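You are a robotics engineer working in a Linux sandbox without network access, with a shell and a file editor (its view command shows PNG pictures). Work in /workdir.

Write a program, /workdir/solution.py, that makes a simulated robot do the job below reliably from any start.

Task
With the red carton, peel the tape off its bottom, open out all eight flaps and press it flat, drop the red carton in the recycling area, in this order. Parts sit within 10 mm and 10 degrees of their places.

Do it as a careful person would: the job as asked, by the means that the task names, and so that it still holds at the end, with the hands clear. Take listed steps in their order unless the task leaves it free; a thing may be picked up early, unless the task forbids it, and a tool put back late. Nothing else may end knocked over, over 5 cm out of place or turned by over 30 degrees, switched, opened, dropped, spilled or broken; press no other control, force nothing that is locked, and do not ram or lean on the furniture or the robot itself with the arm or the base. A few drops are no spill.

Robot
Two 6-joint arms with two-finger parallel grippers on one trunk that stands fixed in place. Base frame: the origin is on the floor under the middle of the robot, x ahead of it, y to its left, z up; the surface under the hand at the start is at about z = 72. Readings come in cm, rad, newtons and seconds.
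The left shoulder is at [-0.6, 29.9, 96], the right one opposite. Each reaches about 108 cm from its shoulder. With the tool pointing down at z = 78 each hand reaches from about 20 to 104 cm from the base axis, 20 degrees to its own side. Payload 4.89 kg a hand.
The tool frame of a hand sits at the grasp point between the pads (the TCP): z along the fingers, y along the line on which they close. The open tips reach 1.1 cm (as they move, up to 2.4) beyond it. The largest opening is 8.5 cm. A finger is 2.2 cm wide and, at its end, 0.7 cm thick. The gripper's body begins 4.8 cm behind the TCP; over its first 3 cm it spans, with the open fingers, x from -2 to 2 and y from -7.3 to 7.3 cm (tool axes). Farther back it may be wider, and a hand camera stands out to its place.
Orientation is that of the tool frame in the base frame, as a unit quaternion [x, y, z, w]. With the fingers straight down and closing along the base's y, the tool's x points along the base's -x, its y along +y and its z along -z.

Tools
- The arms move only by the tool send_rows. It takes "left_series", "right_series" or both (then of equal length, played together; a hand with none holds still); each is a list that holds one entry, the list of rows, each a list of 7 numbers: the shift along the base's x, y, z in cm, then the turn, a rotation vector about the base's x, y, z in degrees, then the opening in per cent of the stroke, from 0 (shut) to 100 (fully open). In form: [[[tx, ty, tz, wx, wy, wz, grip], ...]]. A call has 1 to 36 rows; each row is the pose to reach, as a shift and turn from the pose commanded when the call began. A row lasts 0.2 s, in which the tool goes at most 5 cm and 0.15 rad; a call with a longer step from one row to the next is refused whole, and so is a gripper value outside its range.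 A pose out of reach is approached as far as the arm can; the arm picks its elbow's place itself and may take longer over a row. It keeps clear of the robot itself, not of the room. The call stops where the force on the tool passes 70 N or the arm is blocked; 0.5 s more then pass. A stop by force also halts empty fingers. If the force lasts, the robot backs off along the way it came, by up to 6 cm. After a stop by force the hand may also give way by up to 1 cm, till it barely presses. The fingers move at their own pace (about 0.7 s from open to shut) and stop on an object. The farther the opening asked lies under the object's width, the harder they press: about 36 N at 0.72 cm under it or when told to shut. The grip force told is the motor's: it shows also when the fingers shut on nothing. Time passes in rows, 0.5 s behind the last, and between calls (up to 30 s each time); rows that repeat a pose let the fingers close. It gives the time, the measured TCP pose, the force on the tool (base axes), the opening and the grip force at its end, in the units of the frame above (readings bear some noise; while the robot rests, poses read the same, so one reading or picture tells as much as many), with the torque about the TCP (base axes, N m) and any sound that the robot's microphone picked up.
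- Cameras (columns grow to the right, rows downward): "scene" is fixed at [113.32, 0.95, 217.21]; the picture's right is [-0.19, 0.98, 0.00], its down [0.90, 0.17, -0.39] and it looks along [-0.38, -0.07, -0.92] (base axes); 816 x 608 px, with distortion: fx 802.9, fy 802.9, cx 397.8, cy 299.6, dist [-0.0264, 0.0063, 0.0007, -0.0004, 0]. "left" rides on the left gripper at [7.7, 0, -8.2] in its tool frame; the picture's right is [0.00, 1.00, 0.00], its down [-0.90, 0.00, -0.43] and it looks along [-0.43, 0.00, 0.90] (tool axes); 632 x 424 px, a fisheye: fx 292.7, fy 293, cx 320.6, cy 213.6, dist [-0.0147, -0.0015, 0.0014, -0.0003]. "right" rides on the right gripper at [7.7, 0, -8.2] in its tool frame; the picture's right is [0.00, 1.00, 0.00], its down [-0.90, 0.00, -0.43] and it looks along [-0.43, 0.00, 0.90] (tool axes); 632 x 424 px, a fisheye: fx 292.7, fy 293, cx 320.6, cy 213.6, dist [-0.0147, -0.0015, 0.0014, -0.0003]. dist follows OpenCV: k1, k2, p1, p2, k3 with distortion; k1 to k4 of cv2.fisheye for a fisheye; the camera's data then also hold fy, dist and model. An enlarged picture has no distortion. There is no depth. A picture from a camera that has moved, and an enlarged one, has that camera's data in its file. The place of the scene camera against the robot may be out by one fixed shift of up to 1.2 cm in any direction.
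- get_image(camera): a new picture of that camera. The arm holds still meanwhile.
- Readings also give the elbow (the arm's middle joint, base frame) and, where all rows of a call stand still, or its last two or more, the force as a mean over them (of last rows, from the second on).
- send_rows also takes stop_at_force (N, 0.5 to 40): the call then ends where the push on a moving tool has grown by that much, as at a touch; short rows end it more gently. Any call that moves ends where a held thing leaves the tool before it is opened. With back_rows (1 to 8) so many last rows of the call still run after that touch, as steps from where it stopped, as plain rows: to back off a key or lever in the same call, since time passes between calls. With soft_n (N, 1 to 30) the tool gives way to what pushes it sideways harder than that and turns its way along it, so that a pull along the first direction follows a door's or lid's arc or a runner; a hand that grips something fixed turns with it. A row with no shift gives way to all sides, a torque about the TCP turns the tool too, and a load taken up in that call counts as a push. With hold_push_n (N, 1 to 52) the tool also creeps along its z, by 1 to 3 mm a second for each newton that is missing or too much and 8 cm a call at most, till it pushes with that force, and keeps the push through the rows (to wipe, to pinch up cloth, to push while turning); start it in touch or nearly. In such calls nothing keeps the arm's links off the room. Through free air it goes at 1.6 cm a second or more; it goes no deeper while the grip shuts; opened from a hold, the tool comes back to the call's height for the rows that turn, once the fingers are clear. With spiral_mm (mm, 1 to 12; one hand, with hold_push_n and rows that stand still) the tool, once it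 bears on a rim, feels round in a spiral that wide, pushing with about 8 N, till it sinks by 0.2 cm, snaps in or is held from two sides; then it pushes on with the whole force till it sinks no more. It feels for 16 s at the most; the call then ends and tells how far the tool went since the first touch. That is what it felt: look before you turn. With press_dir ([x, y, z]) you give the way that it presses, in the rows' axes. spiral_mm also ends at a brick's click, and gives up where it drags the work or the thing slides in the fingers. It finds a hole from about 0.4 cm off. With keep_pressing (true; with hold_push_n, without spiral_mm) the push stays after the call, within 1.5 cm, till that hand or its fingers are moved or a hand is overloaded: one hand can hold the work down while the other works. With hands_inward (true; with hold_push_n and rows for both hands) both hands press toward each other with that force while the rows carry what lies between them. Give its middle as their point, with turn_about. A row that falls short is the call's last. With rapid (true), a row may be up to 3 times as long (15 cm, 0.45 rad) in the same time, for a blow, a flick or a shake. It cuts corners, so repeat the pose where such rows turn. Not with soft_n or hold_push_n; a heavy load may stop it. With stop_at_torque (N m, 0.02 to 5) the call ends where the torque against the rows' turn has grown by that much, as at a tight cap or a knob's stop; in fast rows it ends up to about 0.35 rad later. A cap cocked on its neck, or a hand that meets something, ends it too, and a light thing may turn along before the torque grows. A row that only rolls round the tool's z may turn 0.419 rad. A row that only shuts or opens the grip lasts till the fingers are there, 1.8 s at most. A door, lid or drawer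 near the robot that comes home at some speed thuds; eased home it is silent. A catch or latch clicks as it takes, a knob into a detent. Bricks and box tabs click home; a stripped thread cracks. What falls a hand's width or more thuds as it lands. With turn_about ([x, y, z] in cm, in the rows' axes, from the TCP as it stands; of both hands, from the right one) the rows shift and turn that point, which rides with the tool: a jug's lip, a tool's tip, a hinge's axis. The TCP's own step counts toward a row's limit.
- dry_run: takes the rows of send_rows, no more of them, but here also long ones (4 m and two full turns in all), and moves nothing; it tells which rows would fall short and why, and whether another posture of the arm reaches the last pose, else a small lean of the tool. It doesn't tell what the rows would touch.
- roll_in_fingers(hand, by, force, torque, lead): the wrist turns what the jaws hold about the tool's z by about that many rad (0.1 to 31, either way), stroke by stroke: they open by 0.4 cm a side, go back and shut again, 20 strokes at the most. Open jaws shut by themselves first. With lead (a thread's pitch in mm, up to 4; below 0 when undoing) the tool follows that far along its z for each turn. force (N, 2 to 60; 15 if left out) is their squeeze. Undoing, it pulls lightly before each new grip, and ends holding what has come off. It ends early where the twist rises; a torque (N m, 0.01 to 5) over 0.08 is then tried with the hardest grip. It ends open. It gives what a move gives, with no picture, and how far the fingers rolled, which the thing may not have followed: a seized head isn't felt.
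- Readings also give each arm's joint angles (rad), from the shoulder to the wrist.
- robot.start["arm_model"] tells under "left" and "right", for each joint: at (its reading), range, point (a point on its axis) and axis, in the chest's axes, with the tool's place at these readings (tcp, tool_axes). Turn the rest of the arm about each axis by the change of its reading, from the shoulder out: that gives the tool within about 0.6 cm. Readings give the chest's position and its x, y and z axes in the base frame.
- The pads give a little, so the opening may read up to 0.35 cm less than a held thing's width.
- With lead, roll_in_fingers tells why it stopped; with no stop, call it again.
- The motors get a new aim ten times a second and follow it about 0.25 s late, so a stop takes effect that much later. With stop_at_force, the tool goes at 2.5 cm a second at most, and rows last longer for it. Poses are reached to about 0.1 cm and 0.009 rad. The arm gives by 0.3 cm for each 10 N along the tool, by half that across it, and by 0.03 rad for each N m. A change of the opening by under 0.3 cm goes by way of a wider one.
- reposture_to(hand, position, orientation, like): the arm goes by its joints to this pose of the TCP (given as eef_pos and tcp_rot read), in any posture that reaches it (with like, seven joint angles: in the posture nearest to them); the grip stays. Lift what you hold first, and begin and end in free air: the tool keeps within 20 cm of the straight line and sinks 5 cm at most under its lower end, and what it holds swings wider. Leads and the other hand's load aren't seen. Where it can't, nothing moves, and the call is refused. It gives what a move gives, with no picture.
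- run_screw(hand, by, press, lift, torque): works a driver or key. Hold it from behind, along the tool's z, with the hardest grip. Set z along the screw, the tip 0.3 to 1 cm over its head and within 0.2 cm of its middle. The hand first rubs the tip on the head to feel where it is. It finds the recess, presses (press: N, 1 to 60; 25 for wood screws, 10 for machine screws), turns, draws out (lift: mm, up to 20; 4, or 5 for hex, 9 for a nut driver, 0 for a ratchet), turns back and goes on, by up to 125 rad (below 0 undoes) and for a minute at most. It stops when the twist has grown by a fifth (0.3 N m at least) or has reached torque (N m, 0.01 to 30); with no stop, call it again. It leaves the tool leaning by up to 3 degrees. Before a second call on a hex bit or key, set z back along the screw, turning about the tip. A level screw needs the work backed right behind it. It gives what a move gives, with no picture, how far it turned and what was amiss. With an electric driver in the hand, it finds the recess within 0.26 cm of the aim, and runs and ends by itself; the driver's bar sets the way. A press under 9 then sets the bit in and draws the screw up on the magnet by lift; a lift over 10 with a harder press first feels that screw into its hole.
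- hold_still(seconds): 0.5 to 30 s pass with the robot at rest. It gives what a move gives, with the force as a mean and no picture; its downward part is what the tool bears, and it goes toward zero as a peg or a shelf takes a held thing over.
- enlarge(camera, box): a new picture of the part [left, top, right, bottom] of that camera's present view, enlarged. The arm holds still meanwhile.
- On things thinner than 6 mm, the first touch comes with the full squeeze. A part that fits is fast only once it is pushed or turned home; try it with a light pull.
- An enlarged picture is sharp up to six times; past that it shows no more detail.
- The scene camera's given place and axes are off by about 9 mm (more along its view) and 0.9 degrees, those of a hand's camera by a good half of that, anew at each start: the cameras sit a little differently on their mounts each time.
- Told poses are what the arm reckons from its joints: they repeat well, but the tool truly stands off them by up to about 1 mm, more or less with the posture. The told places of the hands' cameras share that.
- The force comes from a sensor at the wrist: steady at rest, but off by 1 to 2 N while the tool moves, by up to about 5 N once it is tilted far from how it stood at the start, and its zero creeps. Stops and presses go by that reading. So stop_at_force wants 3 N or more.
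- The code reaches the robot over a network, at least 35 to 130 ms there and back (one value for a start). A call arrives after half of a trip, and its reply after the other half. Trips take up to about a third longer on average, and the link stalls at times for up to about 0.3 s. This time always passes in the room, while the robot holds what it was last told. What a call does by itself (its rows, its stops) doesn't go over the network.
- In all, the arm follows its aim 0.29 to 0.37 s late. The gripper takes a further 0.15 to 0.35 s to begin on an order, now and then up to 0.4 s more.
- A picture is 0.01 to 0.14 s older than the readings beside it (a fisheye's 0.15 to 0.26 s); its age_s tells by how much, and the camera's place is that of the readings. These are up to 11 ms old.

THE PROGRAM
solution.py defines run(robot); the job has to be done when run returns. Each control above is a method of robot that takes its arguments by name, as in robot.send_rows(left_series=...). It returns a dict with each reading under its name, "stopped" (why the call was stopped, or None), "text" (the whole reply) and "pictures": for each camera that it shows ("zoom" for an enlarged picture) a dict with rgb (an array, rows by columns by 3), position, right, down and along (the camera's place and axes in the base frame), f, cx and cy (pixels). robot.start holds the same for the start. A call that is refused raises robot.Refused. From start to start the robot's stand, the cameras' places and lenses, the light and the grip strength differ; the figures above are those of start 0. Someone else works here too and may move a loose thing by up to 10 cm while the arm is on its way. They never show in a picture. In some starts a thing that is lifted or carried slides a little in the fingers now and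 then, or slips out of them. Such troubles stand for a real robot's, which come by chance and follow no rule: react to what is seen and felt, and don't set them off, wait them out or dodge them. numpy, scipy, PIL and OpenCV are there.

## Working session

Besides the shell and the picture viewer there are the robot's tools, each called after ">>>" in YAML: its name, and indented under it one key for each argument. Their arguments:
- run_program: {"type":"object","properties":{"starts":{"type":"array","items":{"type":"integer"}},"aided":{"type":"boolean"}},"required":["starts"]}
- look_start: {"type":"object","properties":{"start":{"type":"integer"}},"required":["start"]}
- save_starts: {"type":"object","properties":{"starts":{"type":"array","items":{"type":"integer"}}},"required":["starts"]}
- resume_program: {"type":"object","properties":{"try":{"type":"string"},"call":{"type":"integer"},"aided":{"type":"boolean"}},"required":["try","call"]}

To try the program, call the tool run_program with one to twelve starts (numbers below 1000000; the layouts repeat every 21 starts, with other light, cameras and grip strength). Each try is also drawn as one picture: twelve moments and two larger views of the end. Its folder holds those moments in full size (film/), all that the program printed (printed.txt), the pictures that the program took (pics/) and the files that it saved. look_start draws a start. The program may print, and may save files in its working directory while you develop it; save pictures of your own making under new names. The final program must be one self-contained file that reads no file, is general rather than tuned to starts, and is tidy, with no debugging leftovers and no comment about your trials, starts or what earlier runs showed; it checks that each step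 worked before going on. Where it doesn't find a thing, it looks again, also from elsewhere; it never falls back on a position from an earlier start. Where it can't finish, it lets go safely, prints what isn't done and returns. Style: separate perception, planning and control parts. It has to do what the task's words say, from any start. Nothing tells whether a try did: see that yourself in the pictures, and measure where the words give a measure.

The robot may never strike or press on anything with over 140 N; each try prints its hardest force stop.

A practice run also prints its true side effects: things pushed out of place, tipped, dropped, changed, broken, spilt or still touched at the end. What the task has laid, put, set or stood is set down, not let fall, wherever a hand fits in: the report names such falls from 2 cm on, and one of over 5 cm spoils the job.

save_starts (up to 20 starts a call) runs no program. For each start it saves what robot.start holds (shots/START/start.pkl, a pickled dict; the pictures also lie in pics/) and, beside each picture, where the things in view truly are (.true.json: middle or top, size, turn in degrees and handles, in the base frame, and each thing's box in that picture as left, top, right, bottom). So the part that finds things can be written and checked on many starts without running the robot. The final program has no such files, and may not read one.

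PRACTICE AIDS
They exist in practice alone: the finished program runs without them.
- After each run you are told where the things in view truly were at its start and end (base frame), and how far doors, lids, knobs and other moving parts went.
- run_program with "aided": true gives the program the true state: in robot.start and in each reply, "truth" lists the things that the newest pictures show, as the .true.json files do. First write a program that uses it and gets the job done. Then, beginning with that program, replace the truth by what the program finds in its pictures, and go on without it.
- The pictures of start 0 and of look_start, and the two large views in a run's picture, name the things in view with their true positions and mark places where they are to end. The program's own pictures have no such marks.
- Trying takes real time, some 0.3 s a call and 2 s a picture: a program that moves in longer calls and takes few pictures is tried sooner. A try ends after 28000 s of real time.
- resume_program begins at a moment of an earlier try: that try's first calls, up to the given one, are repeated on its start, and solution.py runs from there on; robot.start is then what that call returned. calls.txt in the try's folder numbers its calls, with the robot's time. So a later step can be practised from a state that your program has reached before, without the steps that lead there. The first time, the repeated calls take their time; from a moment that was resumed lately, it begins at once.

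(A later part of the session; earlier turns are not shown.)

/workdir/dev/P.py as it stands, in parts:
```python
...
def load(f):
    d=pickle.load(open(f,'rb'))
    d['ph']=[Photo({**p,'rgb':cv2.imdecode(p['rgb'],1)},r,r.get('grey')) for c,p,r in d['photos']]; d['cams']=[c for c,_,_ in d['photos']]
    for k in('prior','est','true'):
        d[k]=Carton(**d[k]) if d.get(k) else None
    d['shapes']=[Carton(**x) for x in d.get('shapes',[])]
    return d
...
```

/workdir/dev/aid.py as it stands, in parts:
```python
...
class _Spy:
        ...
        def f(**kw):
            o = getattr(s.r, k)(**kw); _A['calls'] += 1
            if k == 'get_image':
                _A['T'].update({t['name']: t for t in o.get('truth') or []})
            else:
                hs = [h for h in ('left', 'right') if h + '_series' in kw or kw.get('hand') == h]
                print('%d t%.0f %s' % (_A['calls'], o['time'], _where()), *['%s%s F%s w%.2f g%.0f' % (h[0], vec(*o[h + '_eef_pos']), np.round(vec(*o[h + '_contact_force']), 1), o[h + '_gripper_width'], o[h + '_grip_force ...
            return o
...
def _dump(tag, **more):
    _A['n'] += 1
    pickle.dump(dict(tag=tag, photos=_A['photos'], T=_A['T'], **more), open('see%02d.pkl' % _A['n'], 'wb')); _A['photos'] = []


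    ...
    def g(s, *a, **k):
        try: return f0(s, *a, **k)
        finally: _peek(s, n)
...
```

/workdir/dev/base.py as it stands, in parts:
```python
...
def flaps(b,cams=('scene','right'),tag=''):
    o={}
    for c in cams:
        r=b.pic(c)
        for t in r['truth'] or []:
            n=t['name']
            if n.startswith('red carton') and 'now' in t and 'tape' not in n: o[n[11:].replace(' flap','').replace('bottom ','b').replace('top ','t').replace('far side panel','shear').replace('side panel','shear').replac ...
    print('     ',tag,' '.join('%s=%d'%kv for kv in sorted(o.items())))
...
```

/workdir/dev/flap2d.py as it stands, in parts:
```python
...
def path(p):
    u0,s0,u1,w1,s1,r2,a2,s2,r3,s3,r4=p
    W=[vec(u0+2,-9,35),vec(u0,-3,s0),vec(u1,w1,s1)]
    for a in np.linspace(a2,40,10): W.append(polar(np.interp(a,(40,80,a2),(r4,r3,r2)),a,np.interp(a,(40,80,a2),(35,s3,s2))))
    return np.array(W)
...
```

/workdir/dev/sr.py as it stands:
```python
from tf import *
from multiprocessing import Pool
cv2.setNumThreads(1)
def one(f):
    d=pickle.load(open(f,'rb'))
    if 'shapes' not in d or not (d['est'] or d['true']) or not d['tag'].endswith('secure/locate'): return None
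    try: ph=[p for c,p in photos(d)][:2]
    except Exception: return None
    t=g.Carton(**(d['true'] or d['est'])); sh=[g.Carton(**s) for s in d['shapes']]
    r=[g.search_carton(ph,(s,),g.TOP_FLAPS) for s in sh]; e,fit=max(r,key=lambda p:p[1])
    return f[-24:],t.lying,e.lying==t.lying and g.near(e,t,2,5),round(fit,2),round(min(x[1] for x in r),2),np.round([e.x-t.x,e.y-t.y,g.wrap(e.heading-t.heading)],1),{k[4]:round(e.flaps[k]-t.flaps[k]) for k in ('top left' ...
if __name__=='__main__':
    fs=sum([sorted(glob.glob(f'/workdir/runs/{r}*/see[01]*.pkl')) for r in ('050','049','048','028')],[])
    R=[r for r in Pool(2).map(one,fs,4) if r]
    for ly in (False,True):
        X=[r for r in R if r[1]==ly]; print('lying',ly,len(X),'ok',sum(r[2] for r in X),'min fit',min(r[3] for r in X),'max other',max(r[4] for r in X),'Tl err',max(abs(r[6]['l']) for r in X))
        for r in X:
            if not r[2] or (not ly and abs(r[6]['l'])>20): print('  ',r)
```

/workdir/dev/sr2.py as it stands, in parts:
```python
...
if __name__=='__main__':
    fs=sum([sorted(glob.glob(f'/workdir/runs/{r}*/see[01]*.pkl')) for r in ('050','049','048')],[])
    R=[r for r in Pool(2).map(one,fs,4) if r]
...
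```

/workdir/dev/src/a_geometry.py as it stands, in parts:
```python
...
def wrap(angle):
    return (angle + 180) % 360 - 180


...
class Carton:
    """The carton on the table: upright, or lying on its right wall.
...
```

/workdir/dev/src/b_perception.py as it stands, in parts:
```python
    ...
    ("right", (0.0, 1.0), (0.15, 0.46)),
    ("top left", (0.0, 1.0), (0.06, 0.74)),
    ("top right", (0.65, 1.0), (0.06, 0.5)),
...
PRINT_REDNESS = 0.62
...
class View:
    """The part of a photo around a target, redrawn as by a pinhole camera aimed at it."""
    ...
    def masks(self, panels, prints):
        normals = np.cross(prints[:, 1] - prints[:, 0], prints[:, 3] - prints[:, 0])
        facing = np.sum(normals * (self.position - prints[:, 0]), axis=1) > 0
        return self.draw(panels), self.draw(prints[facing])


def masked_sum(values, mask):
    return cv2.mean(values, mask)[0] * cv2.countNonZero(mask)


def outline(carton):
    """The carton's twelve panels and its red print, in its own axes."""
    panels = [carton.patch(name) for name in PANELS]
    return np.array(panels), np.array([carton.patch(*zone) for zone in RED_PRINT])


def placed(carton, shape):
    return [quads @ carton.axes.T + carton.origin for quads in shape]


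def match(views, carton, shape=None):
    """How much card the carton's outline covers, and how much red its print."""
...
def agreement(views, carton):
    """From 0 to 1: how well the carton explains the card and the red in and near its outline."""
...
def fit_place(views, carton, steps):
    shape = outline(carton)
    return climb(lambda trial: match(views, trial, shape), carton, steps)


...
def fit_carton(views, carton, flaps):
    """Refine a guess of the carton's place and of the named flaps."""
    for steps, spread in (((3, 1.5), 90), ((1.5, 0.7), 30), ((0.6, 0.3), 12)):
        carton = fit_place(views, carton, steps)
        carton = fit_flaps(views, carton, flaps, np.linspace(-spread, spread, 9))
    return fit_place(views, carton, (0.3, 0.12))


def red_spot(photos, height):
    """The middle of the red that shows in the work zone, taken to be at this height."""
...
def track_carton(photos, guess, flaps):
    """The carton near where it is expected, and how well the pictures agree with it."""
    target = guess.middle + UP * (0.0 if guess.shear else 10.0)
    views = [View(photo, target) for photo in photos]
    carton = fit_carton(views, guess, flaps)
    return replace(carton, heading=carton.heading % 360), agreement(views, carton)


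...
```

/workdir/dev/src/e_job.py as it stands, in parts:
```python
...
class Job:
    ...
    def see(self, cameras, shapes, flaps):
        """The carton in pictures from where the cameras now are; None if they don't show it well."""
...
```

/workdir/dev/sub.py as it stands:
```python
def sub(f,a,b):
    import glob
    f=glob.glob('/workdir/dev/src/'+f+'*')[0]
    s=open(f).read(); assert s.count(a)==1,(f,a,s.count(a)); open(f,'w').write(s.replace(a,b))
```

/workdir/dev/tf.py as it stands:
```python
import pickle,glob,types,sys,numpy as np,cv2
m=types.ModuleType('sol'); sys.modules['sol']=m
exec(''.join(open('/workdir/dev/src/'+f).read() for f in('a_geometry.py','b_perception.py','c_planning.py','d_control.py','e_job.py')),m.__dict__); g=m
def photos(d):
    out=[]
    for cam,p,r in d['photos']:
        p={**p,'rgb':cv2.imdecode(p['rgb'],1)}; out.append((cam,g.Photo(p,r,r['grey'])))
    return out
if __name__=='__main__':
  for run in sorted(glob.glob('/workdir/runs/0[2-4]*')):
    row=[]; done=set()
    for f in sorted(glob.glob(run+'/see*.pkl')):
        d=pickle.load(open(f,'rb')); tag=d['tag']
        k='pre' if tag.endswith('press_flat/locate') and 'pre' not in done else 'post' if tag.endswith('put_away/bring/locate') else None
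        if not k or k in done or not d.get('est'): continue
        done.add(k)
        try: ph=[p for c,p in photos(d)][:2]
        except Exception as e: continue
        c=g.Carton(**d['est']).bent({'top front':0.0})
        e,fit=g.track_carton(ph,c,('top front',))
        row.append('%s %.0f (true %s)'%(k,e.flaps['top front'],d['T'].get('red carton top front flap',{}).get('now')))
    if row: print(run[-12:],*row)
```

View /workdir/v/m.jpg

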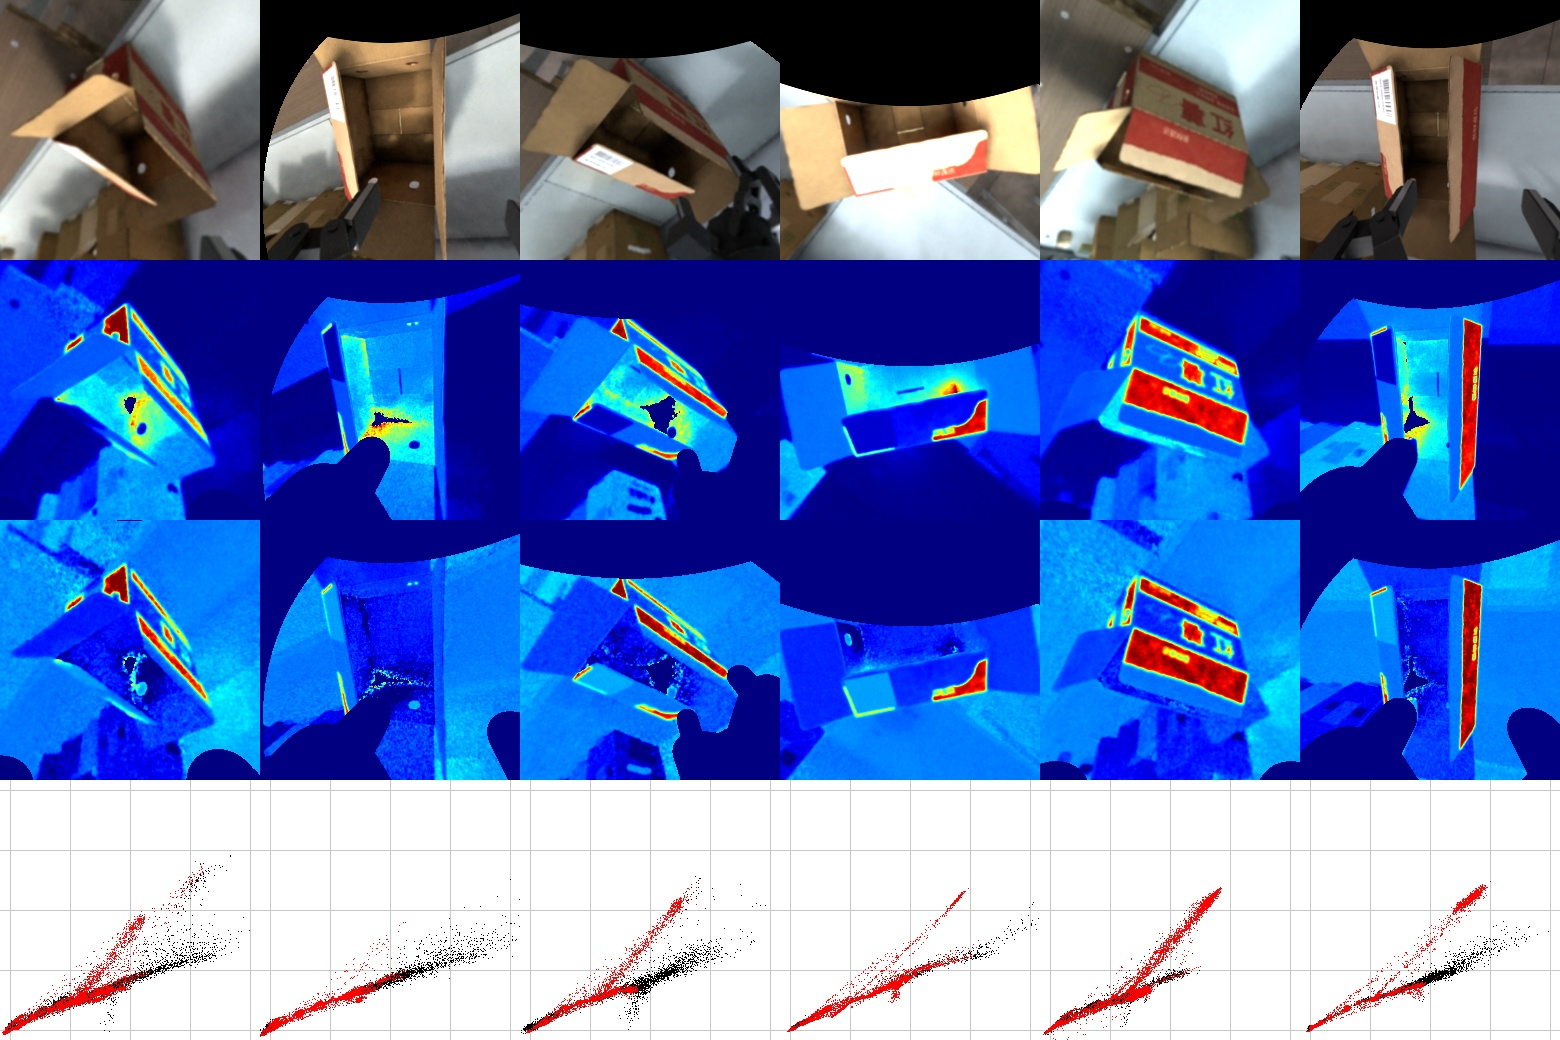

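```bash
cd /workdir/dev; cat > acc.py <<'EOF'
from tf import *
from multiprocessing import Pool
from dataclasses import replace
cv2.setNumThreads(1)
def one(f):
    d=pickle.load(open(f,'rb'))
    if 'shapes' not in d or not d['true']: return None
    try: ph=[p for c,p in photos(d) if c!='scene'][:2]
    except Exception: return None
    t=g.Carton(**d['true']); base=g.Carton(**(d['est'] or d['prior'] or d['true']))
    if base.lying!=t.lying or abs(g.wrap(base.heading-t.heading))>40 or (t.shear>45)!=(base.shear>45): base=replace(t,shear=88.5*(t.shear>45))
    c,fit=g.track_carton(ph,replace(base,x=t.x+1,y=t.y-1,heading=t.heading+2),d['flaps'])
    return f[-24:],('flat' if t.shear>45 else 'lying' if t.lying else 'up')+('_loc' if d['tag'].endswith('locate') else '_still'),fit,np.hypot(c.x-t.x,c.y-t.y),abs(g.wrap(c.heading-t.heading)),abs(c.flaps['top left']-t.flaps['top left'])
if __name__=='__main__':
    fs=sum([sorted(glob.glob(f'/workdir/runs/{r}*/see*.pkl')) for r in ('051','050','048','045','042','028','027')],[])
    R=[r for r in Pool(2).map(one,fs,8) if r]
    for k in sorted({r[1] for r in R}):
        X=[r for r in R if r[1]==k]; A=np.array([r[2:] for r in X])
        print(k,len(X),'fit',np.sort(A[:,0])[:4].round(2),'pos med %.2f max %.2f'%(np.median(A[:,1]),A[:,1].max()),'ang med %.1f max %.1f'%(np.median(A[:,2]),A[:,2].max()),'Tl',np.sort(A[:,3])[-3:].round(),X[A[:,0].argmin()][0])
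EOF
time python3 acc.py
cat > ed.py <<'EOF'
from sub import sub
sub('b', '''# Colours are judged by their warmth, log(red / blue), and redness, log(red / green),
# both counted from those of the grey table top.''', '''# Colours are judged by their warmth, log(red / blue), and redness, log(red * blue / green^2),
# both counted from those of the grey table top. Brown card has no redness, even in deep shade.''')
sub('b', 'PRINT_REDNESS = 0.62', 'PRINT_REDNESS = 0.3')
sub('b', 'red - green - self.grey[1]', 'red + blue - 2 * green - self.grey[1]')
sub('b', '(redness - PRINT_REDNESS) / 0.2 + 0.5', '(redness - PRINT_REDNESS) / 0.25 + 0.5')
EOF
python3 ed.py; sed -i "s/g.Photo(p,r,r\['grey'\])/g.Photo(p,r,r['grey'] if d.get('v2') else np.array([r['grey'][0],2*r['grey'][1]-r['grey'][0]]))/" tf.py; sed -i "s/dict(tag=tag, photos/dict(v2=1, tag=tag, photos/" aid.py; python3 acc.py
```

```text
flat_still 180 fit [0.95 0.95 0.95 0.95] pos med 0.54 max 1.47 ang med 0.4 max 2.1 Tl [12. 12. 14.] ns/048_start25/see22.pkl
lying_loc 64 fit [0.84 0.85 0.86 0.86] pos med 0.67 max 2.86 ang med 0.4 max 3.0 Tl [11. 14. 34.] uns/027_start6/see15.pkl
lying_still 62 fit [0.89 0.89 0.9  0.9 ] pos med 0.51 max 2.77 ang med 0.4 max 2.9 Tl [11. 13. 15.] uns/050_start9/see06.pkl
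up_loc 104 fit [0.74 0.74 0.74 0.74] pos med 0.51 max 2.02 ang med 0.5 max 2.0 Tl [ 8. 22. 34.] uns/051_start4/see27.pkl
up_still 156 fit [0.45 0.58 0.61 0.64] pos med 0.68 max 2.98 ang med 1.0 max 13.9 Tl [61. 83. 95.] uns/051_start4/see03.pkl
flat_still 180 fit [0.95 0.95 0.95 0.95] pos med 0.55 max 1.47 ang med 0.4 max 2.0 Tl [12. 12. 14.] ns/048_start25/see22.pkl
lying_loc 64 fit [0.85 0.85 0.86 0.86] pos med 0.66 max 2.61 ang med 0.4 max 3.0 Tl [11. 11. 34.] uns/027_start6/see15.pkl
lying_still 62 fit [0.89 0.89 0.9  0.9 ] pos med 0.51 max 2.77 ang med 0.5 max 2.9 Tl [11. 13. 15.] uns/050_start9/see06.pkl
up_loc 104 fit [0.83 0.85 0.86 0.86] pos med 0.51 max 2.02 ang med 0.7 max 2.0 Tl [ 7. 22. 22.] uns/027_start7/see02.pkl
up_still 156 fit [0.6  0.84 0.85 0.85] pos med 0.72 max 2.98 ang med 0.9 max 13.9 Tl [61. 83. 95.] uns/051_start4/see03.pkl
real	0m50.019s
user	1m31.056s
sys	0m7.079s
```

```bash
cd /workdir/dev; sed -i "s/('050','049','048','028')/('051','050','049')/" sr.py; time timeout 575 python3 sr.py
```

```text
lying False 58 ok 56 min fit 0.84 max other 0.73 Tl err 58
   ('uns/051_start4/see16.pkl', np.False_, np.False_, np.float64(0.84), np.float64(0.57), array([ -0.4,  -0.2, 179.2]), {'l': 54})
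   ('uns/051_start4/see19.pkl', np.False_, np.False_, np.float64(0.85), np.float64(0.44), array([-3.000e-01, -1.000e-01,  1.792e+02]), {'l': 58})
   ('uns/050_start0/see02.pkl', np.False_, np.True_, np.float64(0.89), np.float64(0.54), array([ 1.4, -0.3,  0.8]), {'l': 25})
lying True 34 ok 34 min fit 0.86 max other 0.7 Tl err 11
real	3m17.007s
user	6m27.734s
sys	0m1.933s
```

```bash
cd /workdir/dev; sed -i "s/('050','049','048')/('051','050')/; s/gs\[:6\]/gs/" sr2.py; time timeout 575 python3 sr2.py | cut -c1-400
```

```text
lying False 50 ranks [4, 4, 4, 5, 6, 6]
   match [0.97, 0.97, 0.98, 0.98, 0.98, 0.99, 0.99, 0.99]
   agree [1.0, 1.03, 1.04, 1.04, 1.05, 1.05, 1.06, 1.06]
   prod [0.97, 1.0, 1.02, 1.02, 1.03, 1.04, 1.05, 1.05]
[('s/051_start2/see03.pkl', False, 3, np.float64(1.01), np.float64(1.11), np.float64(1.12)), ('s/051_start2/see05.pkl', False, 3, np.float64(0.99), np.float64(1.05), np.float64(1.04)), ('s/051_start4/see04.pkl', False, 4, np.float64(0.98), np.float64(1.04), np.float64(1.02)), ('s/051_start4/see06.pkl', False, 4, np.float64(1.0), np.float64(1.07), np.float64(1.07)), ('s/051_start4/see07.pkl', False
lying True 26 ranks [0, 0, 0, 0, 0, 0]
   match [1.08, 1.09, 1.1, 1.1, 1.11, 1.11, 1.12, 1.12]
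   agree [0.95, 0.96, 0.96, 0.97, 0.97, 0.97, 0.97, 0.98]
   prod [1.06, 1.06, 1.08, 1.08, 1.08, 1.08, 1.08, 1.08]
[]
real	1m14.380s
user	2m26.194s
sys	0m0.535s
```

```bash
cd /workdir/dev; cat > sr3.py <<'EOF'
from tf import *
from multiprocessing import Pool
from dataclasses import replace
cv2.setNumThreads(1)
def feats(views,c):
    P,Q=g.placed(c,g.outline(c)); out=np.zeros(3)
    for v in views:
        plain=((1-v.red)*(v.card!=0)).astype(np.float32)
        out+=[g.masked_sum(plain,v.masks(P[:1],Q[2:3])[1]),g.masked_sum(plain,v.masks(P[:1],Q)[1]),0]
    return out
def one(f):
    d=pickle.load(open(f,'rb'))
    if 'shapes' not in d or not (d['est'] or d['true']) or not d['tag'].endswith('secure/locate'): return None
    ph=[p for c,p in photos(d)][:2]
    t=g.Carton(**(d['true'] or d['est'])); shape=[g.Carton(**s) for s in d['shapes']][int(t.lying)]
    spot=g.red_spot(ph,14.0); rough=[g.View(p,spot,size=110,radius=50.0) for p in ph]
    C=[g.fit_carton(rough,g.fit_place(rough,replace(shape,x=spot[0],y=spot[1],heading=h),(4,2)),g.TOP_FLAPS) for h in range(0,360,30)]
    return f[-22:],bool(t.lying),np.array([abs(g.wrap(c.heading-t.heading))<20 for c in C]),np.array([[g.match(rough,c),g.agreement(rough,c),*feats(rough,c)] for c in C])
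if __name__=='__main__':
    import os
    if not os.path.exists('sr3.pkl'):
        fs=sum([sorted(glob.glob(f'/workdir/runs/{r}*/see[012]*.pkl')) for r in ('051','050','049')],[])
        pickle.dump([r for r in Pool(2).map(one,fs,4) if r],open('sr3.pkl','wb'))
    R=pickle.load(open('sr3.pkl','rb'))
    V={'M*A':lambda F:F[:,0]*F[:,1],'M-2band':lambda F:F[:,0]-2*F[:,2],'M-all':lambda F:F[:,0]-F[:,3],'(M-2band)A':lambda F:(F[:,0]-2*F[:,2])*F[:,1],'(M-all)A':lambda F:(F[:,0]-F[:,3])*F[:,1],'M-2all':lambda F:F[:,0]-2*F[:,3]}
    for ly in (False,True):
        print('lying',ly)
        for n,fn in V.items(): print('  ',n,np.sort([fn(F)[ok].max()/fn(F)[~ok].max() for f,l,ok,F in R if l==ly])[:8].round(2))
EOF
time python3 sr3.py
```

```text
lying False
   M*A [0.97 1.   1.01 1.02 1.02 1.02 1.02 1.03]
   M-2band [1.06 1.1  1.11 1.19 1.2  1.21 1.21 1.24]
   M-all [1.1  1.13 1.13 1.15 1.15 1.16 1.16 1.16]
   (M-2band)A [1.16 1.22 1.24 1.32 1.4  1.4  1.4  1.42]
   (M-all)A [1.14 1.16 1.21 1.21 1.22 1.22 1.23 1.23]
   M-2all [1.24 1.29 1.3  1.31 1.32 1.33 1.33 1.35]
lying True
   M*A [1.06 1.06 1.08 1.08 1.08 1.08 1.08 1.08]
   M-2band [1.15 1.16 1.18 1.19 1.2  1.2  1.2  1.21]
   M-all [1.12 1.12 1.16 1.16 1.16 1.17 1.17 1.18]
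   (M-2band)A [1.12 1.13 1.16 1.16 1.16 1.16 1.17 1.17]
   (M-all)A [1.09 1.1  1.13 1.13 1.13 1.14 1.14 1.14]
   M-2all [1.16 1.17 1.23 1.23 1.23 1.24 1.24 1.25]
real	1m41.952s
user	3m19.007s
sys	0m0.858s
```

```bash
cd /workdir/dev; ls; wc -l src/*.py; cat src/b_perception.py
```

```text
L.py
P.py
acc.py
ag.pkl
ag.py
aid.py
aidlite.py
an.py
base.py
base2.py
build.sh
cam.py
cl.py
col.py
e1.py
e2.py
e3.py
e4.py
e5.py
e6.py
e7.py
ed.py
exp.py
exp0.py
fake.py
fk.py
flap2d.py
flapsim.py
grip3d.py
kin.py
last.sh
lg.sh
lib0.py
mkt.py
mont.py
pr.sh
scan.py
solution_049_logged.py
sr.py
sr2.py
sr3.pkl
sr3.py
src
src_049
src_with_top
srch.py
srch2.py
srch3.py
srch4.py
srch5.py
srch6.py
srch7.py
sub.py
subst.py
t.py
tf.py
tp.py
trouble.py
trouble_b.py
x.py
  162 src/a_geometry.py
  297 src/b_perception.py
  346 src/c_planning.py
  155 src/d_control.py
  377 src/e_job.py
 1337 total


# ============================================================ perception

# The red print, as rectangles of the panels: name, along, out.
RED_PRINT = (
    ("left", (0.0, 1.0), (0.15, 0.46)),
    ("right", (0.0, 1.0), (0.15, 0.46)),
    ("top left", (0.0, 1.0), (0.06, 0.74)),
    ("top right", (0.65, 1.0), (0.06, 0.5)),
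    ("front", (0.02, 0.33), (0.06, 0.98)),
    ("front", (0.67, 0.98), (0.06, 0.98)),
    ("back", (0.02, 0.98), (0.06, 0.98)),
)
LABELLED_FLAP = "top right"     # mostly covered by a white label
# Colours are judged by their warmth, log(red / blue), and redness, log(red * blue / green^2),
# both counted from those of the grey table top. Brown card has no redness, even in deep shade.
CARD_WARMTH = 0.50
PRINT_REDNESS = 0.3
TABLE_WARMTH = 0.13
WORK_ZONE = (vec(30, -60), vec(115, 55))


def project(picture, points):
    """Pixels of points in the base frame; points out of view land outside the picture."""
    offset = points - picture["position"]
    x, y, z = (offset @ picture[axis] for axis in ("right", "down", "along"))
    k = picture["dist"]
    if picture["model"] == "fisheye":
        r = np.hypot(x, y) + 1e-9
        t = np.arctan2(r, z)
        scale = t * (1 + k[0] * t**2 + k[1] * t**4 + k[2] * t**6 + k[3] * t**8) / r
        a, b, seen = x * scale, y * scale, t < 1.0
    else:
        a, b = x / np.maximum(z, 1e-3), y / np.maximum(z, 1e-3)
        r = a * a + b * b
        scale, seen = 1 + k[0] * r + k[1] * r**2 + k[4] * r**3, r < 1.0
        a, b = (a * scale + 2 * k[2] * a * b + k[3] * (r + 2 * a * a),
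                b * scale + k[2] * (r + 2 * b * b) + 2 * k[3] * a * b)
    pixels = np.stack([picture["f"] * a + picture["cx"], picture["fy"] * b + picture["cy"]], -1)
    return np.where(seen[..., None], pixels, -10).astype(np.float32)


def arm_spheres(reading, hand):
    """Spheres (centre, radius) that cover an arm, to keep it out of the pictures."""
    tcp = vec(*reading[hand + "_eef_pos"])
    x, y, z = Rotation.from_quat(reading[hand + "_tcp_rot"]).as_matrix().T
    half = reading[hand + "_gripper_width"] / 2
    tip = 2.4 - 1.3 * half / 4.25
    wrist, elbow = tcp - 26 * z, vec(*reading[hand + "_elbow"])
    links = [(tcp - 10 * z, tcp - 20 * z, 5.0), (wrist, wrist, 8.0), (wrist - 6 * z, elbow, 12.0)]
    for side in (y, -y):
        knuckle = tcp + (tip - 4.8) * z + (half + 1.7) * side
        links += [(tcp + (tip - 0.6) * z + (half + 0.4) * side, knuckle - side, 1.5),
                  (knuckle, tcp - 8 * z + 5.5 * side, 2.1),
                  (knuckle - side, tcp - 7 * z + side, 2.2)]
    return [(a + t * (b - a), radius) for a, b, radius in links for t in np.linspace(0, 1, 9)]


class Photo:
    """A picture, read as colour measures along any lines of sight."""

    def __init__(self, picture, reading, known_grey=None):
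        self.picture = {key: np.array(value) if isinstance(value, list) else value
                        for key, value in picture.items()}
        self.position = self.picture["position"]
        self.spheres = arm_spheres(reading, "left") + arm_spheres(reading, "right")
        self.spheres = [(c - self.position, r) for c, r in self.spheres]
        self.image = cv2.GaussianBlur(picture["rgb"].astype(np.float32), (0, 0), 0.8)
        self.grey = np.zeros(2)
        greys = [grey for grey in (self.table_grey(), known_grey) if grey is not None]
        # Whatever hides the table is warmer than it, so the coolest reading is the true one.
        self.grey = min(greys, key=lambda grey: grey[0], default=self.grey)

    def table_grey(self):
        warmth, redness, seen = self.sample(plane_grid((62, 108), (-45, 35), 1.0))
        if seen.sum() < 300:
            return None
        table = seen & (warmth <= np.median(warmth[seen]))
        return vec(np.median(warmth[table]), np.median(redness[table]))

    def sample(self, points):
        """Warmth, redness and whether the view is clear, toward a grid of points."""
        pixels = project(self.picture, points)
        rgb = cv2.remap(self.image, pixels, None, cv2.INTER_LINEAR, borderValue=(-1e4,) * 3)
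        seen = rgb.max(axis=-1) > 8
        rays = (points - self.position).astype(np.float32)
        rays /= np.linalg.norm(rays, axis=-1, keepdims=True)
        for centre, radius in self.spheres:
            if centre @ centre > 1.5 * radius**2:
                seen &= rays @ centre.astype(np.float32) < np.sqrt(centre @ centre - radius**2)
        red, green, blue = np.moveaxis(np.log(np.maximum(rgb, 0) + 1), -1, 0)
        return red - blue - self.grey[0], red + blue - 2 * green - self.grey[1], seen


def plane_grid(xs, ys, step, z=TABLE_Z):
    x, y = np.meshgrid(np.arange(*xs, step), np.arange(*ys, step), indexing="ij")
    return np.stack([x, y, np.full(x.shape, z)], -1)


class View:
    """The part of a photo around a target, redrawn as by a pinhole camera aimed at it."""

    def __init__(self, photo, target, size=360, radius=42.0):
        self.position = photo.position
        self.axes = frame(target - self.position, photo.picture["right"])
        self.size = size
        self.focal = size / 2 / min(radius / np.linalg.norm(target - self.position), 1.3)
        a, b = np.meshgrid(*[(np.arange(size) - size / 2) / self.focal] * 2)
        rays = np.stack([a, b, np.ones_like(a)], -1) @ self.axes.T
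        warmth, redness, seen = photo.sample(self.position + rays)
        self.card = (np.clip((warmth - CARD_WARMTH) / 0.08, -1, 1) * seen).astype(np.float32)
        self.red = (np.clip((redness - PRINT_REDNESS) / 0.25 + 0.5, 0, 1) * seen).astype(np.float32)

    def draw(self, quads):
        """The mask that these quadrilaterals of the base frame cover."""
        local = (quads - self.position) @ self.axes
        pixels = local[..., :2] / np.maximum(local[..., 2:], 2.0) * self.focal + self.size / 2
        mask = np.zeros((self.size, self.size), np.uint8)
        for quad in np.round(pixels * 16).astype(np.int32):
            cv2.fillConvexPoly(mask, quad, 1, shift=4)
        return mask

    def masks(self, panels, prints):
        normals = np.cross(prints[:, 1] - prints[:, 0], prints[:, 3] - prints[:, 0])
        facing = np.sum(normals * (self.position - prints[:, 0]), axis=1) > 0
        return self.draw(panels), self.draw(prints[facing])


def masked_sum(values, mask):
    return cv2.mean(values, mask)[0] * cv2.countNonZero(mask)


def outline(carton):
    """The carton's twelve panels and its red print, in its own axes."""
    panels = [carton.patch(name) for name in PANELS]
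    return np.array(panels), np.array([carton.patch(*zone) for zone in RED_PRINT])


def placed(carton, shape):
    return [quads @ carton.axes.T + carton.origin for quads in shape]


def match(views, carton, shape=None):
    """How much card the carton's outline covers, and how much red its print."""
    quads = placed(carton, shape or outline(carton))
    total = 0.0
    for view in views:
        card, red = view.masks(*quads)
        total += masked_sum(view.card, card) + 2 * masked_sum(view.red, red)
    return total


def agreement(views, carton):
    """From 0 to 1: how well the carton explains the card and the red in and near its outline."""
    quads = placed(carton, outline(carton))
    label = quads[0][[PANELS.index(LABELLED_FLAP)]]
    hit, missed, red_hit, red_near = np.zeros(4)
    for view in views:
        card, red = view.masks(*quads)
        near = cv2.dilate(card, np.ones((view.size // 14,) * 2, np.uint8))
        hit += masked_sum(np.maximum(view.card, 0), card)
        missed += masked_sum(np.maximum(-view.card, 0), card - view.draw(label))
        missed += masked_sum(np.maximum(view.card, 0), near - card)
        red_hit += masked_sum(view.red, red)
        red_near += masked_sum(view.red, near)
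    return hit / (hit + missed + 1) * min(1.0, red_hit / (0.65 * red_near + 30))


def climb(score, carton, steps):
    """Shift and turn the carton, in ever finer steps, till it scores best."""
    best = score(carton)
    for step in steps:
        for _ in range(12):
            start = best
            for move in np.vstack([np.diag([1, 1, 3]), -np.diag([1, 1, 3])]) * step:
                trial = carton.moved(move[:2], move[2])
                value = score(trial)
                if value > best:
                    carton, best = trial, value
            if best == start:
                break
    return carton


def fit_place(views, carton, steps):
    shape = outline(carton)
    return climb(lambda trial: match(views, trial, shape), carton, steps)


def fit_flaps(views, carton, names, changes):
    """Bend each named flap by whichever of these angles matches best, the least if in doubt."""
    for name in names:
        angles = carton.flaps[name] + vec(*changes)
        trials = [carton.bent({name: angle}) for angle in angles if -100 <= angle <= 125]
        carton = max(trials, key=lambda trial: match(views, trial)
                     - 0.3 * abs(trial.flaps[name] - carton.flaps[name]))
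    return carton


def fit_carton(views, carton, flaps):
    """Refine a guess of the carton's place and of the named flaps."""
    for steps, spread in (((3, 1.5), 90), ((1.5, 0.7), 30), ((0.6, 0.3), 12)):
        carton = fit_place(views, carton, steps)
        carton = fit_flaps(views, carton, flaps, np.linspace(-spread, spread, 9))
    return fit_place(views, carton, (0.3, 0.12))


def red_spot(photos, height):
    """The middle of the red that shows in the work zone, taken to be at this height."""
    grid = plane_grid(*zip(*WORK_ZONE), 0.5, TABLE_Z + height)
    for photo in photos:
        _, redness, seen = photo.sample(grid)
        red = seen & (redness > PRINT_REDNESS + 0.15)
        crowd = cv2.blur(red.astype(np.float32), (60, 60))
        peak = grid[np.unravel_index(crowd.argmax(), crowd.shape)]
        red &= np.linalg.norm(grid - peak, axis=-1) < 28
        if red.sum() > 60:
            return grid[red].mean(axis=0)
    return None


def search_carton(photos, shapes, flaps):
    """Find the carton anywhere in the work zone, in one of the given shapes."""
    found = []
    for shape in shapes:
        spot = red_spot(photos, 1.0 if shape.shear else 14.0)
        if spot is None:
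            continue
        rough = [View(photo, spot, size=110, radius=50.0) for photo in photos]
        guesses = [fit_place(rough, replace(shape, x=spot[0], y=spot[1], heading=heading), (4, 2))
                   for heading in range(0, 360, 30)]
        best = max((fit_carton(rough, guess, flaps) for guess in guesses),
                   key=lambda guess: match(rough, guess) * agreement(rough, guess))
        found.append(track_carton(photos, best, flaps))
    return max(found, key=lambda pair: pair[1], default=(None, 0.0))


def track_carton(photos, guess, flaps):
    """The carton near where it is expected, and how well the pictures agree with it."""
    target = guess.middle + UP * (0.0 if guess.shear else 10.0)
    views = [View(photo, target) for photo in photos]
    carton = fit_carton(views, guess, flaps)
    return replace(carton, heading=carton.heading % 360), agreement(views, carton)


class WallPrint:
    """The print on the lying carton's upper wall, noted while the carton's place is known exactly."""

    def __init__(self, photo, carton):
        self.points = plane_grid((5, LENGTH - 0.5), (1, HEIGHT - 1), 0.15, TOP_FACE)[..., [0, 2, 1]]
        self.redness, self.seen = self.read(photo, carton)

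    def read(self, photo, carton):
        _, redness, seen = photo.sample(self.points @ carton.axes.T + carton.origin)
        return redness, seen

    def likeness(self, photo, carton):
        redness, seen = self.read(photo, carton)
        both = seen & self.seen
        return np.corrcoef(redness[both], self.redness[both])[0, 1] if both.mean() > 0.2 else 0.0

    def follow(self, photo, guess):
        """The carton where its print now shows, or the guess if it isn't recognised."""
        def score(trial):
            return self.likeness(photo, trial)

        carton = climb(score, guess, (0.8, 0.4, 0.2, 0.1, 0.04))
        return carton if score(carton) > 0.7 else guess


def flap_openness(photo, carton, name):
    """From -1 to 1: whether the picture shows this bottom flap shut or open."""
    view = View(photo, carton.at(LENGTH / 2, 0, 0), radius=30.0)
    carton = fit_flaps([view], carton.bent({name: 0.0}), ("top right", "top left"), range(-90, 91, 15))
    opened, shut = (view.draw(placed(trial, outline(trial))[0]).astype(np.float32)
                    for trial in (carton, carton.bent({name: 90.0})))
    evidence = (opened - shut) * view.card
    return evidence.sum() / (np.abs(evidence).sum() + 50)


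def find_table(photo):
    """The table, from its near and its left edge against the floor; None if they don't show."""
    step, inward, along = 0.25, 16, 100
    grid = plane_grid((40, 115), (-15, 65), step)
    warmth, _, seen = photo.sample(grid)
    grey = np.clip((TABLE_WARMTH - warmth) / 0.06, -1, 1) * (seen & (warmth < CARD_WARMTH))
    # Two strips inside the corner should be grey, and the two beside them should not.
    near, left = np.zeros((2, along + inward, along + inward), np.float32)
    near[:inward, :along], near[inward:2 * inward, :along] = -1, 1
    left[inward:, along:], left[inward:, along - inward:along] = -1, 1
    scores = [cv2.matchTemplate(grey.astype(np.float32), strips, cv2.TM_CCORR) / np.abs(strips).sum()
              for strips in (near, left)]
    best = np.unravel_index(np.argmax(sum(scores)), scores[0].shape)
    if min(score[best] for score in scores) < 0.35:
        return None
    return Table(grid[best[0] + inward, best[1] + along] - vec(step, step, 0) / 2)
```

```bash
cd /workdir/dev; cat sr3.py; cat sr.py; cat build.sh
```

```text
from tf import *
from multiprocessing import Pool
from dataclasses import replace
cv2.setNumThreads(1)
def feats(views,c):
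    P,Q=g.placed(c,g.outline(c)); out=np.zeros(3)
    for v in views:
        plain=((1-v.red)*(v.card!=0)).astype(np.float32)
        out+=[g.masked_sum(plain,v.masks(P[:1],Q[2:3])[1]),g.masked_sum(plain,v.masks(P[:1],Q)[1]),0]
    return out
def one(f):
    d=pickle.load(open(f,'rb'))
    if 'shapes' not in d or not (d['est'] or d['true']) or not d['tag'].endswith('secure/locate'): return None
    ph=[p for c,p in photos(d)][:2]
    t=g.Carton(**(d['true'] or d['est'])); shape=[g.Carton(**s) for s in d['shapes']][int(t.lying)]
    spot=g.red_spot(ph,14.0); rough=[g.View(p,spot,size=110,radius=50.0) for p in ph]
    C=[g.fit_carton(rough,g.fit_place(rough,replace(shape,x=spot[0],y=spot[1],heading=h),(4,2)),g.TOP_FLAPS) for h in range(0,360,30)]
    return f[-22:],bool(t.lying),np.array([abs(g.wrap(c.heading-t.heading))<20 for c in C]),np.array([[g.match(rough,c),g.agreement(rough,c),*feats(rough,c)] for c in C])
if __name__=='__main__':
    import os
    if not os.path.exists('sr3.pkl'):
        fs=sum([sorted(glob.glob(f'/workdir/runs/{r}*/see[012]*.pkl')) for r in ('051','050','049')],[])
        pickle.dump([r for r in Pool(2).map(one,fs,4) if r],open('sr3.pkl','wb'))
    R=pickle.load(open('sr3.pkl','rb'))
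    V={'M*A':lambda F:F[:,0]*F[:,1],'M-2band':lambda F:F[:,0]-2*F[:,2],'M-all':lambda F:F[:,0]-F[:,3],'(M-2band)A':lambda F:(F[:,0]-2*F[:,2])*F[:,1],'(M-all)A':lambda F:(F[:,0]-F[:,3])*F[:,1],'M-2all':lambda F:F[:,0]-2*F[:,3]}
    for ly in (False,True):
        print('lying',ly)
        for n,fn in V.items(): print('  ',n,np.sort([fn(F)[ok].max()/fn(F)[~ok].max() for f,l,ok,F in R if l==ly])[:8].round(2))
from tf import *
from multiprocessing import Pool
cv2.setNumThreads(1)
def one(f):
    d=pickle.load(open(f,'rb'))
    if 'shapes' not in d or not (d['est'] or d['true']) or not d['tag'].endswith('secure/locate'): return None
    try: ph=[p for c,p in photos(d)][:2]
    except Exception: return None
    t=g.Carton(**(d['true'] or d['est'])); sh=[g.Carton(**s) for s in d['shapes']]
    r=[g.search_carton(ph,(s,),g.TOP_FLAPS) for s in sh]; e,fit=max(r,key=lambda p:p[1])
    return f[-24:],t.lying,e.lying==t.lying and g.near(e,t,2,5),round(fit,2),round(min(x[1] for x in r),2),np.round([e.x-t.x,e.y-t.y,g.wrap(e.heading-t.heading)],1),{k[4]:round(e.flaps[k]-t.flaps[k]) for k in ('top left',)}
if __name__=='__main__':
    fs=sum([sorted(glob.glob(f'/workdir/runs/{r}*/see[01]*.pkl')) for r in ('051','050','049')],[])
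    R=[r for r in Pool(2).map(one,fs,4) if r]
    for ly in (False,True):
        X=[r for r in R if r[1]==ly]; print('lying',ly,len(X),'ok',sum(r[2] for r in X),'min fit',min(r[3] for r in X),'max other',max(r[4] for r in X),'Tl err',max(abs(r[6]['l']) for r in X))
        for r in X:
            if not r[2] or (not ly and abs(r[6]['l'])>20): print('  ',r)
#!/bin/bash
# usage: build.sh [extra dev files]
cd /workdir/dev; cat src/a_geometry.py src/b_perception.py src/c_planning.py src/d_control.py src/e_job.py "$@" > ../solution.py
```

```bash
cd /workdir/dev; python3 sr3.py; python3 - <<'E'
from sub import sub
sub('b','''        self.red = (np.clip((redness - PRINT_REDNESS) / 0.25 + 0.5, 0, 1) * seen).astype(np.float32)
''','''        self.red = (np.clip((redness - PRINT_REDNESS) / 0.25 + 0.5, 0, 1) * seen).astype(np.float32)
        self.not_red = seen.astype(np.float32) - self.red
''')
sub('b','''def agreement(views, carton):''','''def strict_match(views, carton):
    """The match, less the print that doesn't show red: it tells the carton's ends apart."""
    quads = placed(carton, outline(carton))
    absent = sum(masked_sum(view.not_red, view.masks(*quads)[1]) for view in views)
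    return match(views, carton) - 2 * absent


def agreement(views, carton):''')
sub('b','''key=lambda guess: match(rough, guess) * agreement(rough, guess))''','''key=lambda guess: strict_match(rough, guess))''')
E
./build.sh; cat tf.py; time python3 sr.py
```

```text
lying False
   M*A [0.97 1.   1.01 1.02 1.02 1.02 1.02 1.03]
   M-2band [1.06 1.1  1.11 1.19 1.2  1.21 1.21 1.24]
   M-all [1.1  1.13 1.13 1.15 1.15 1.16 1.16 1.16]
   (M-2band)A [1.16 1.22 1.24 1.32 1.4  1.4  1.4  1.42]
   (M-all)A [1.14 1.16 1.21 1.21 1.22 1.22 1.23 1.23]
   M-2all [1.24 1.29 1.3  1.31 1.32 1.33 1.33 1.35]
lying True
   M*A [1.06 1.06 1.08 1.08 1.08 1.08 1.08 1.08]
   M-2band [1.15 1.16 1.18 1.19 1.2  1.2  1.2  1.21]
   M-all [1.12 1.12 1.16 1.16 1.16 1.17 1.17 1.18]
   (M-2band)A [1.12 1.13 1.16 1.16 1.16 1.16 1.17 1.17]
   (M-all)A [1.09 1.1  1.13 1.13 1.13 1.14 1.14 1.14]
   M-2all [1.16 1.17 1.23 1.23 1.23 1.24 1.24 1.25]
import pickle,glob,types,sys,numpy as np,cv2
m=types.ModuleType('sol'); sys.modules['sol']=m
exec(''.join(open('/workdir/dev/src/'+f).read() for f in('a_geometry.py','b_perception.py','c_planning.py','d_control.py','e_job.py')),m.__dict__); g=m
def photos(d):
    out=[]
    for cam,p,r in d['photos']:
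        p={**p,'rgb':cv2.imdecode(p['rgb'],1)}; out.append((cam,g.Photo(p,r,r['grey'] if d.get('v2') else np.array([r['grey'][0],2*r['grey'][1]-r['grey'][0]]))))
    return out
if __name__=='__main__':
  for run in sorted(glob.glob('/workdir/runs/0[2-4]*')):
    row=[]; done=set()
    for f in sorted(glob.glob(run+'/see*.pkl')):
        d=pickle.load(open(f,'rb')); tag=d['tag']
        k='pre' if tag.endswith('press_flat/locate') and 'pre' not in done else 'post' if tag.endswith('put_away/bring/locate') else None
        if not k or k in done or not d.get('est'): continue
        done.add(k)
        try: ph=[p for c,p in photos(d)][:2]
        except Exception as e: continue
        c=g.Carton(**d['est']).bent({'top front':0.0})
        e,fit=g.track_carton(ph,c,('top front',))
        row.append('%s %.0f (true %s)'%(k,e.flaps['top front'],d['T'].get('red carton top front flap',{}).get('now')))
    if row: print(run[-12:],*row)
lying False 58 ok 58 min fit 0.85 max other 0.73 Tl err 25
   ('uns/050_start0/see02.pkl', np.False_, np.True_, np.float64(0.89), np.float64(0.54), array([ 1.4, -0.3,  0.8]), {'l': 25})
lying True 34 ok 34 min fit 0.86 max other 0.7 Tl err 11
real	3m27.040s
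user	6m45.451s
sys	0m2.001s
```

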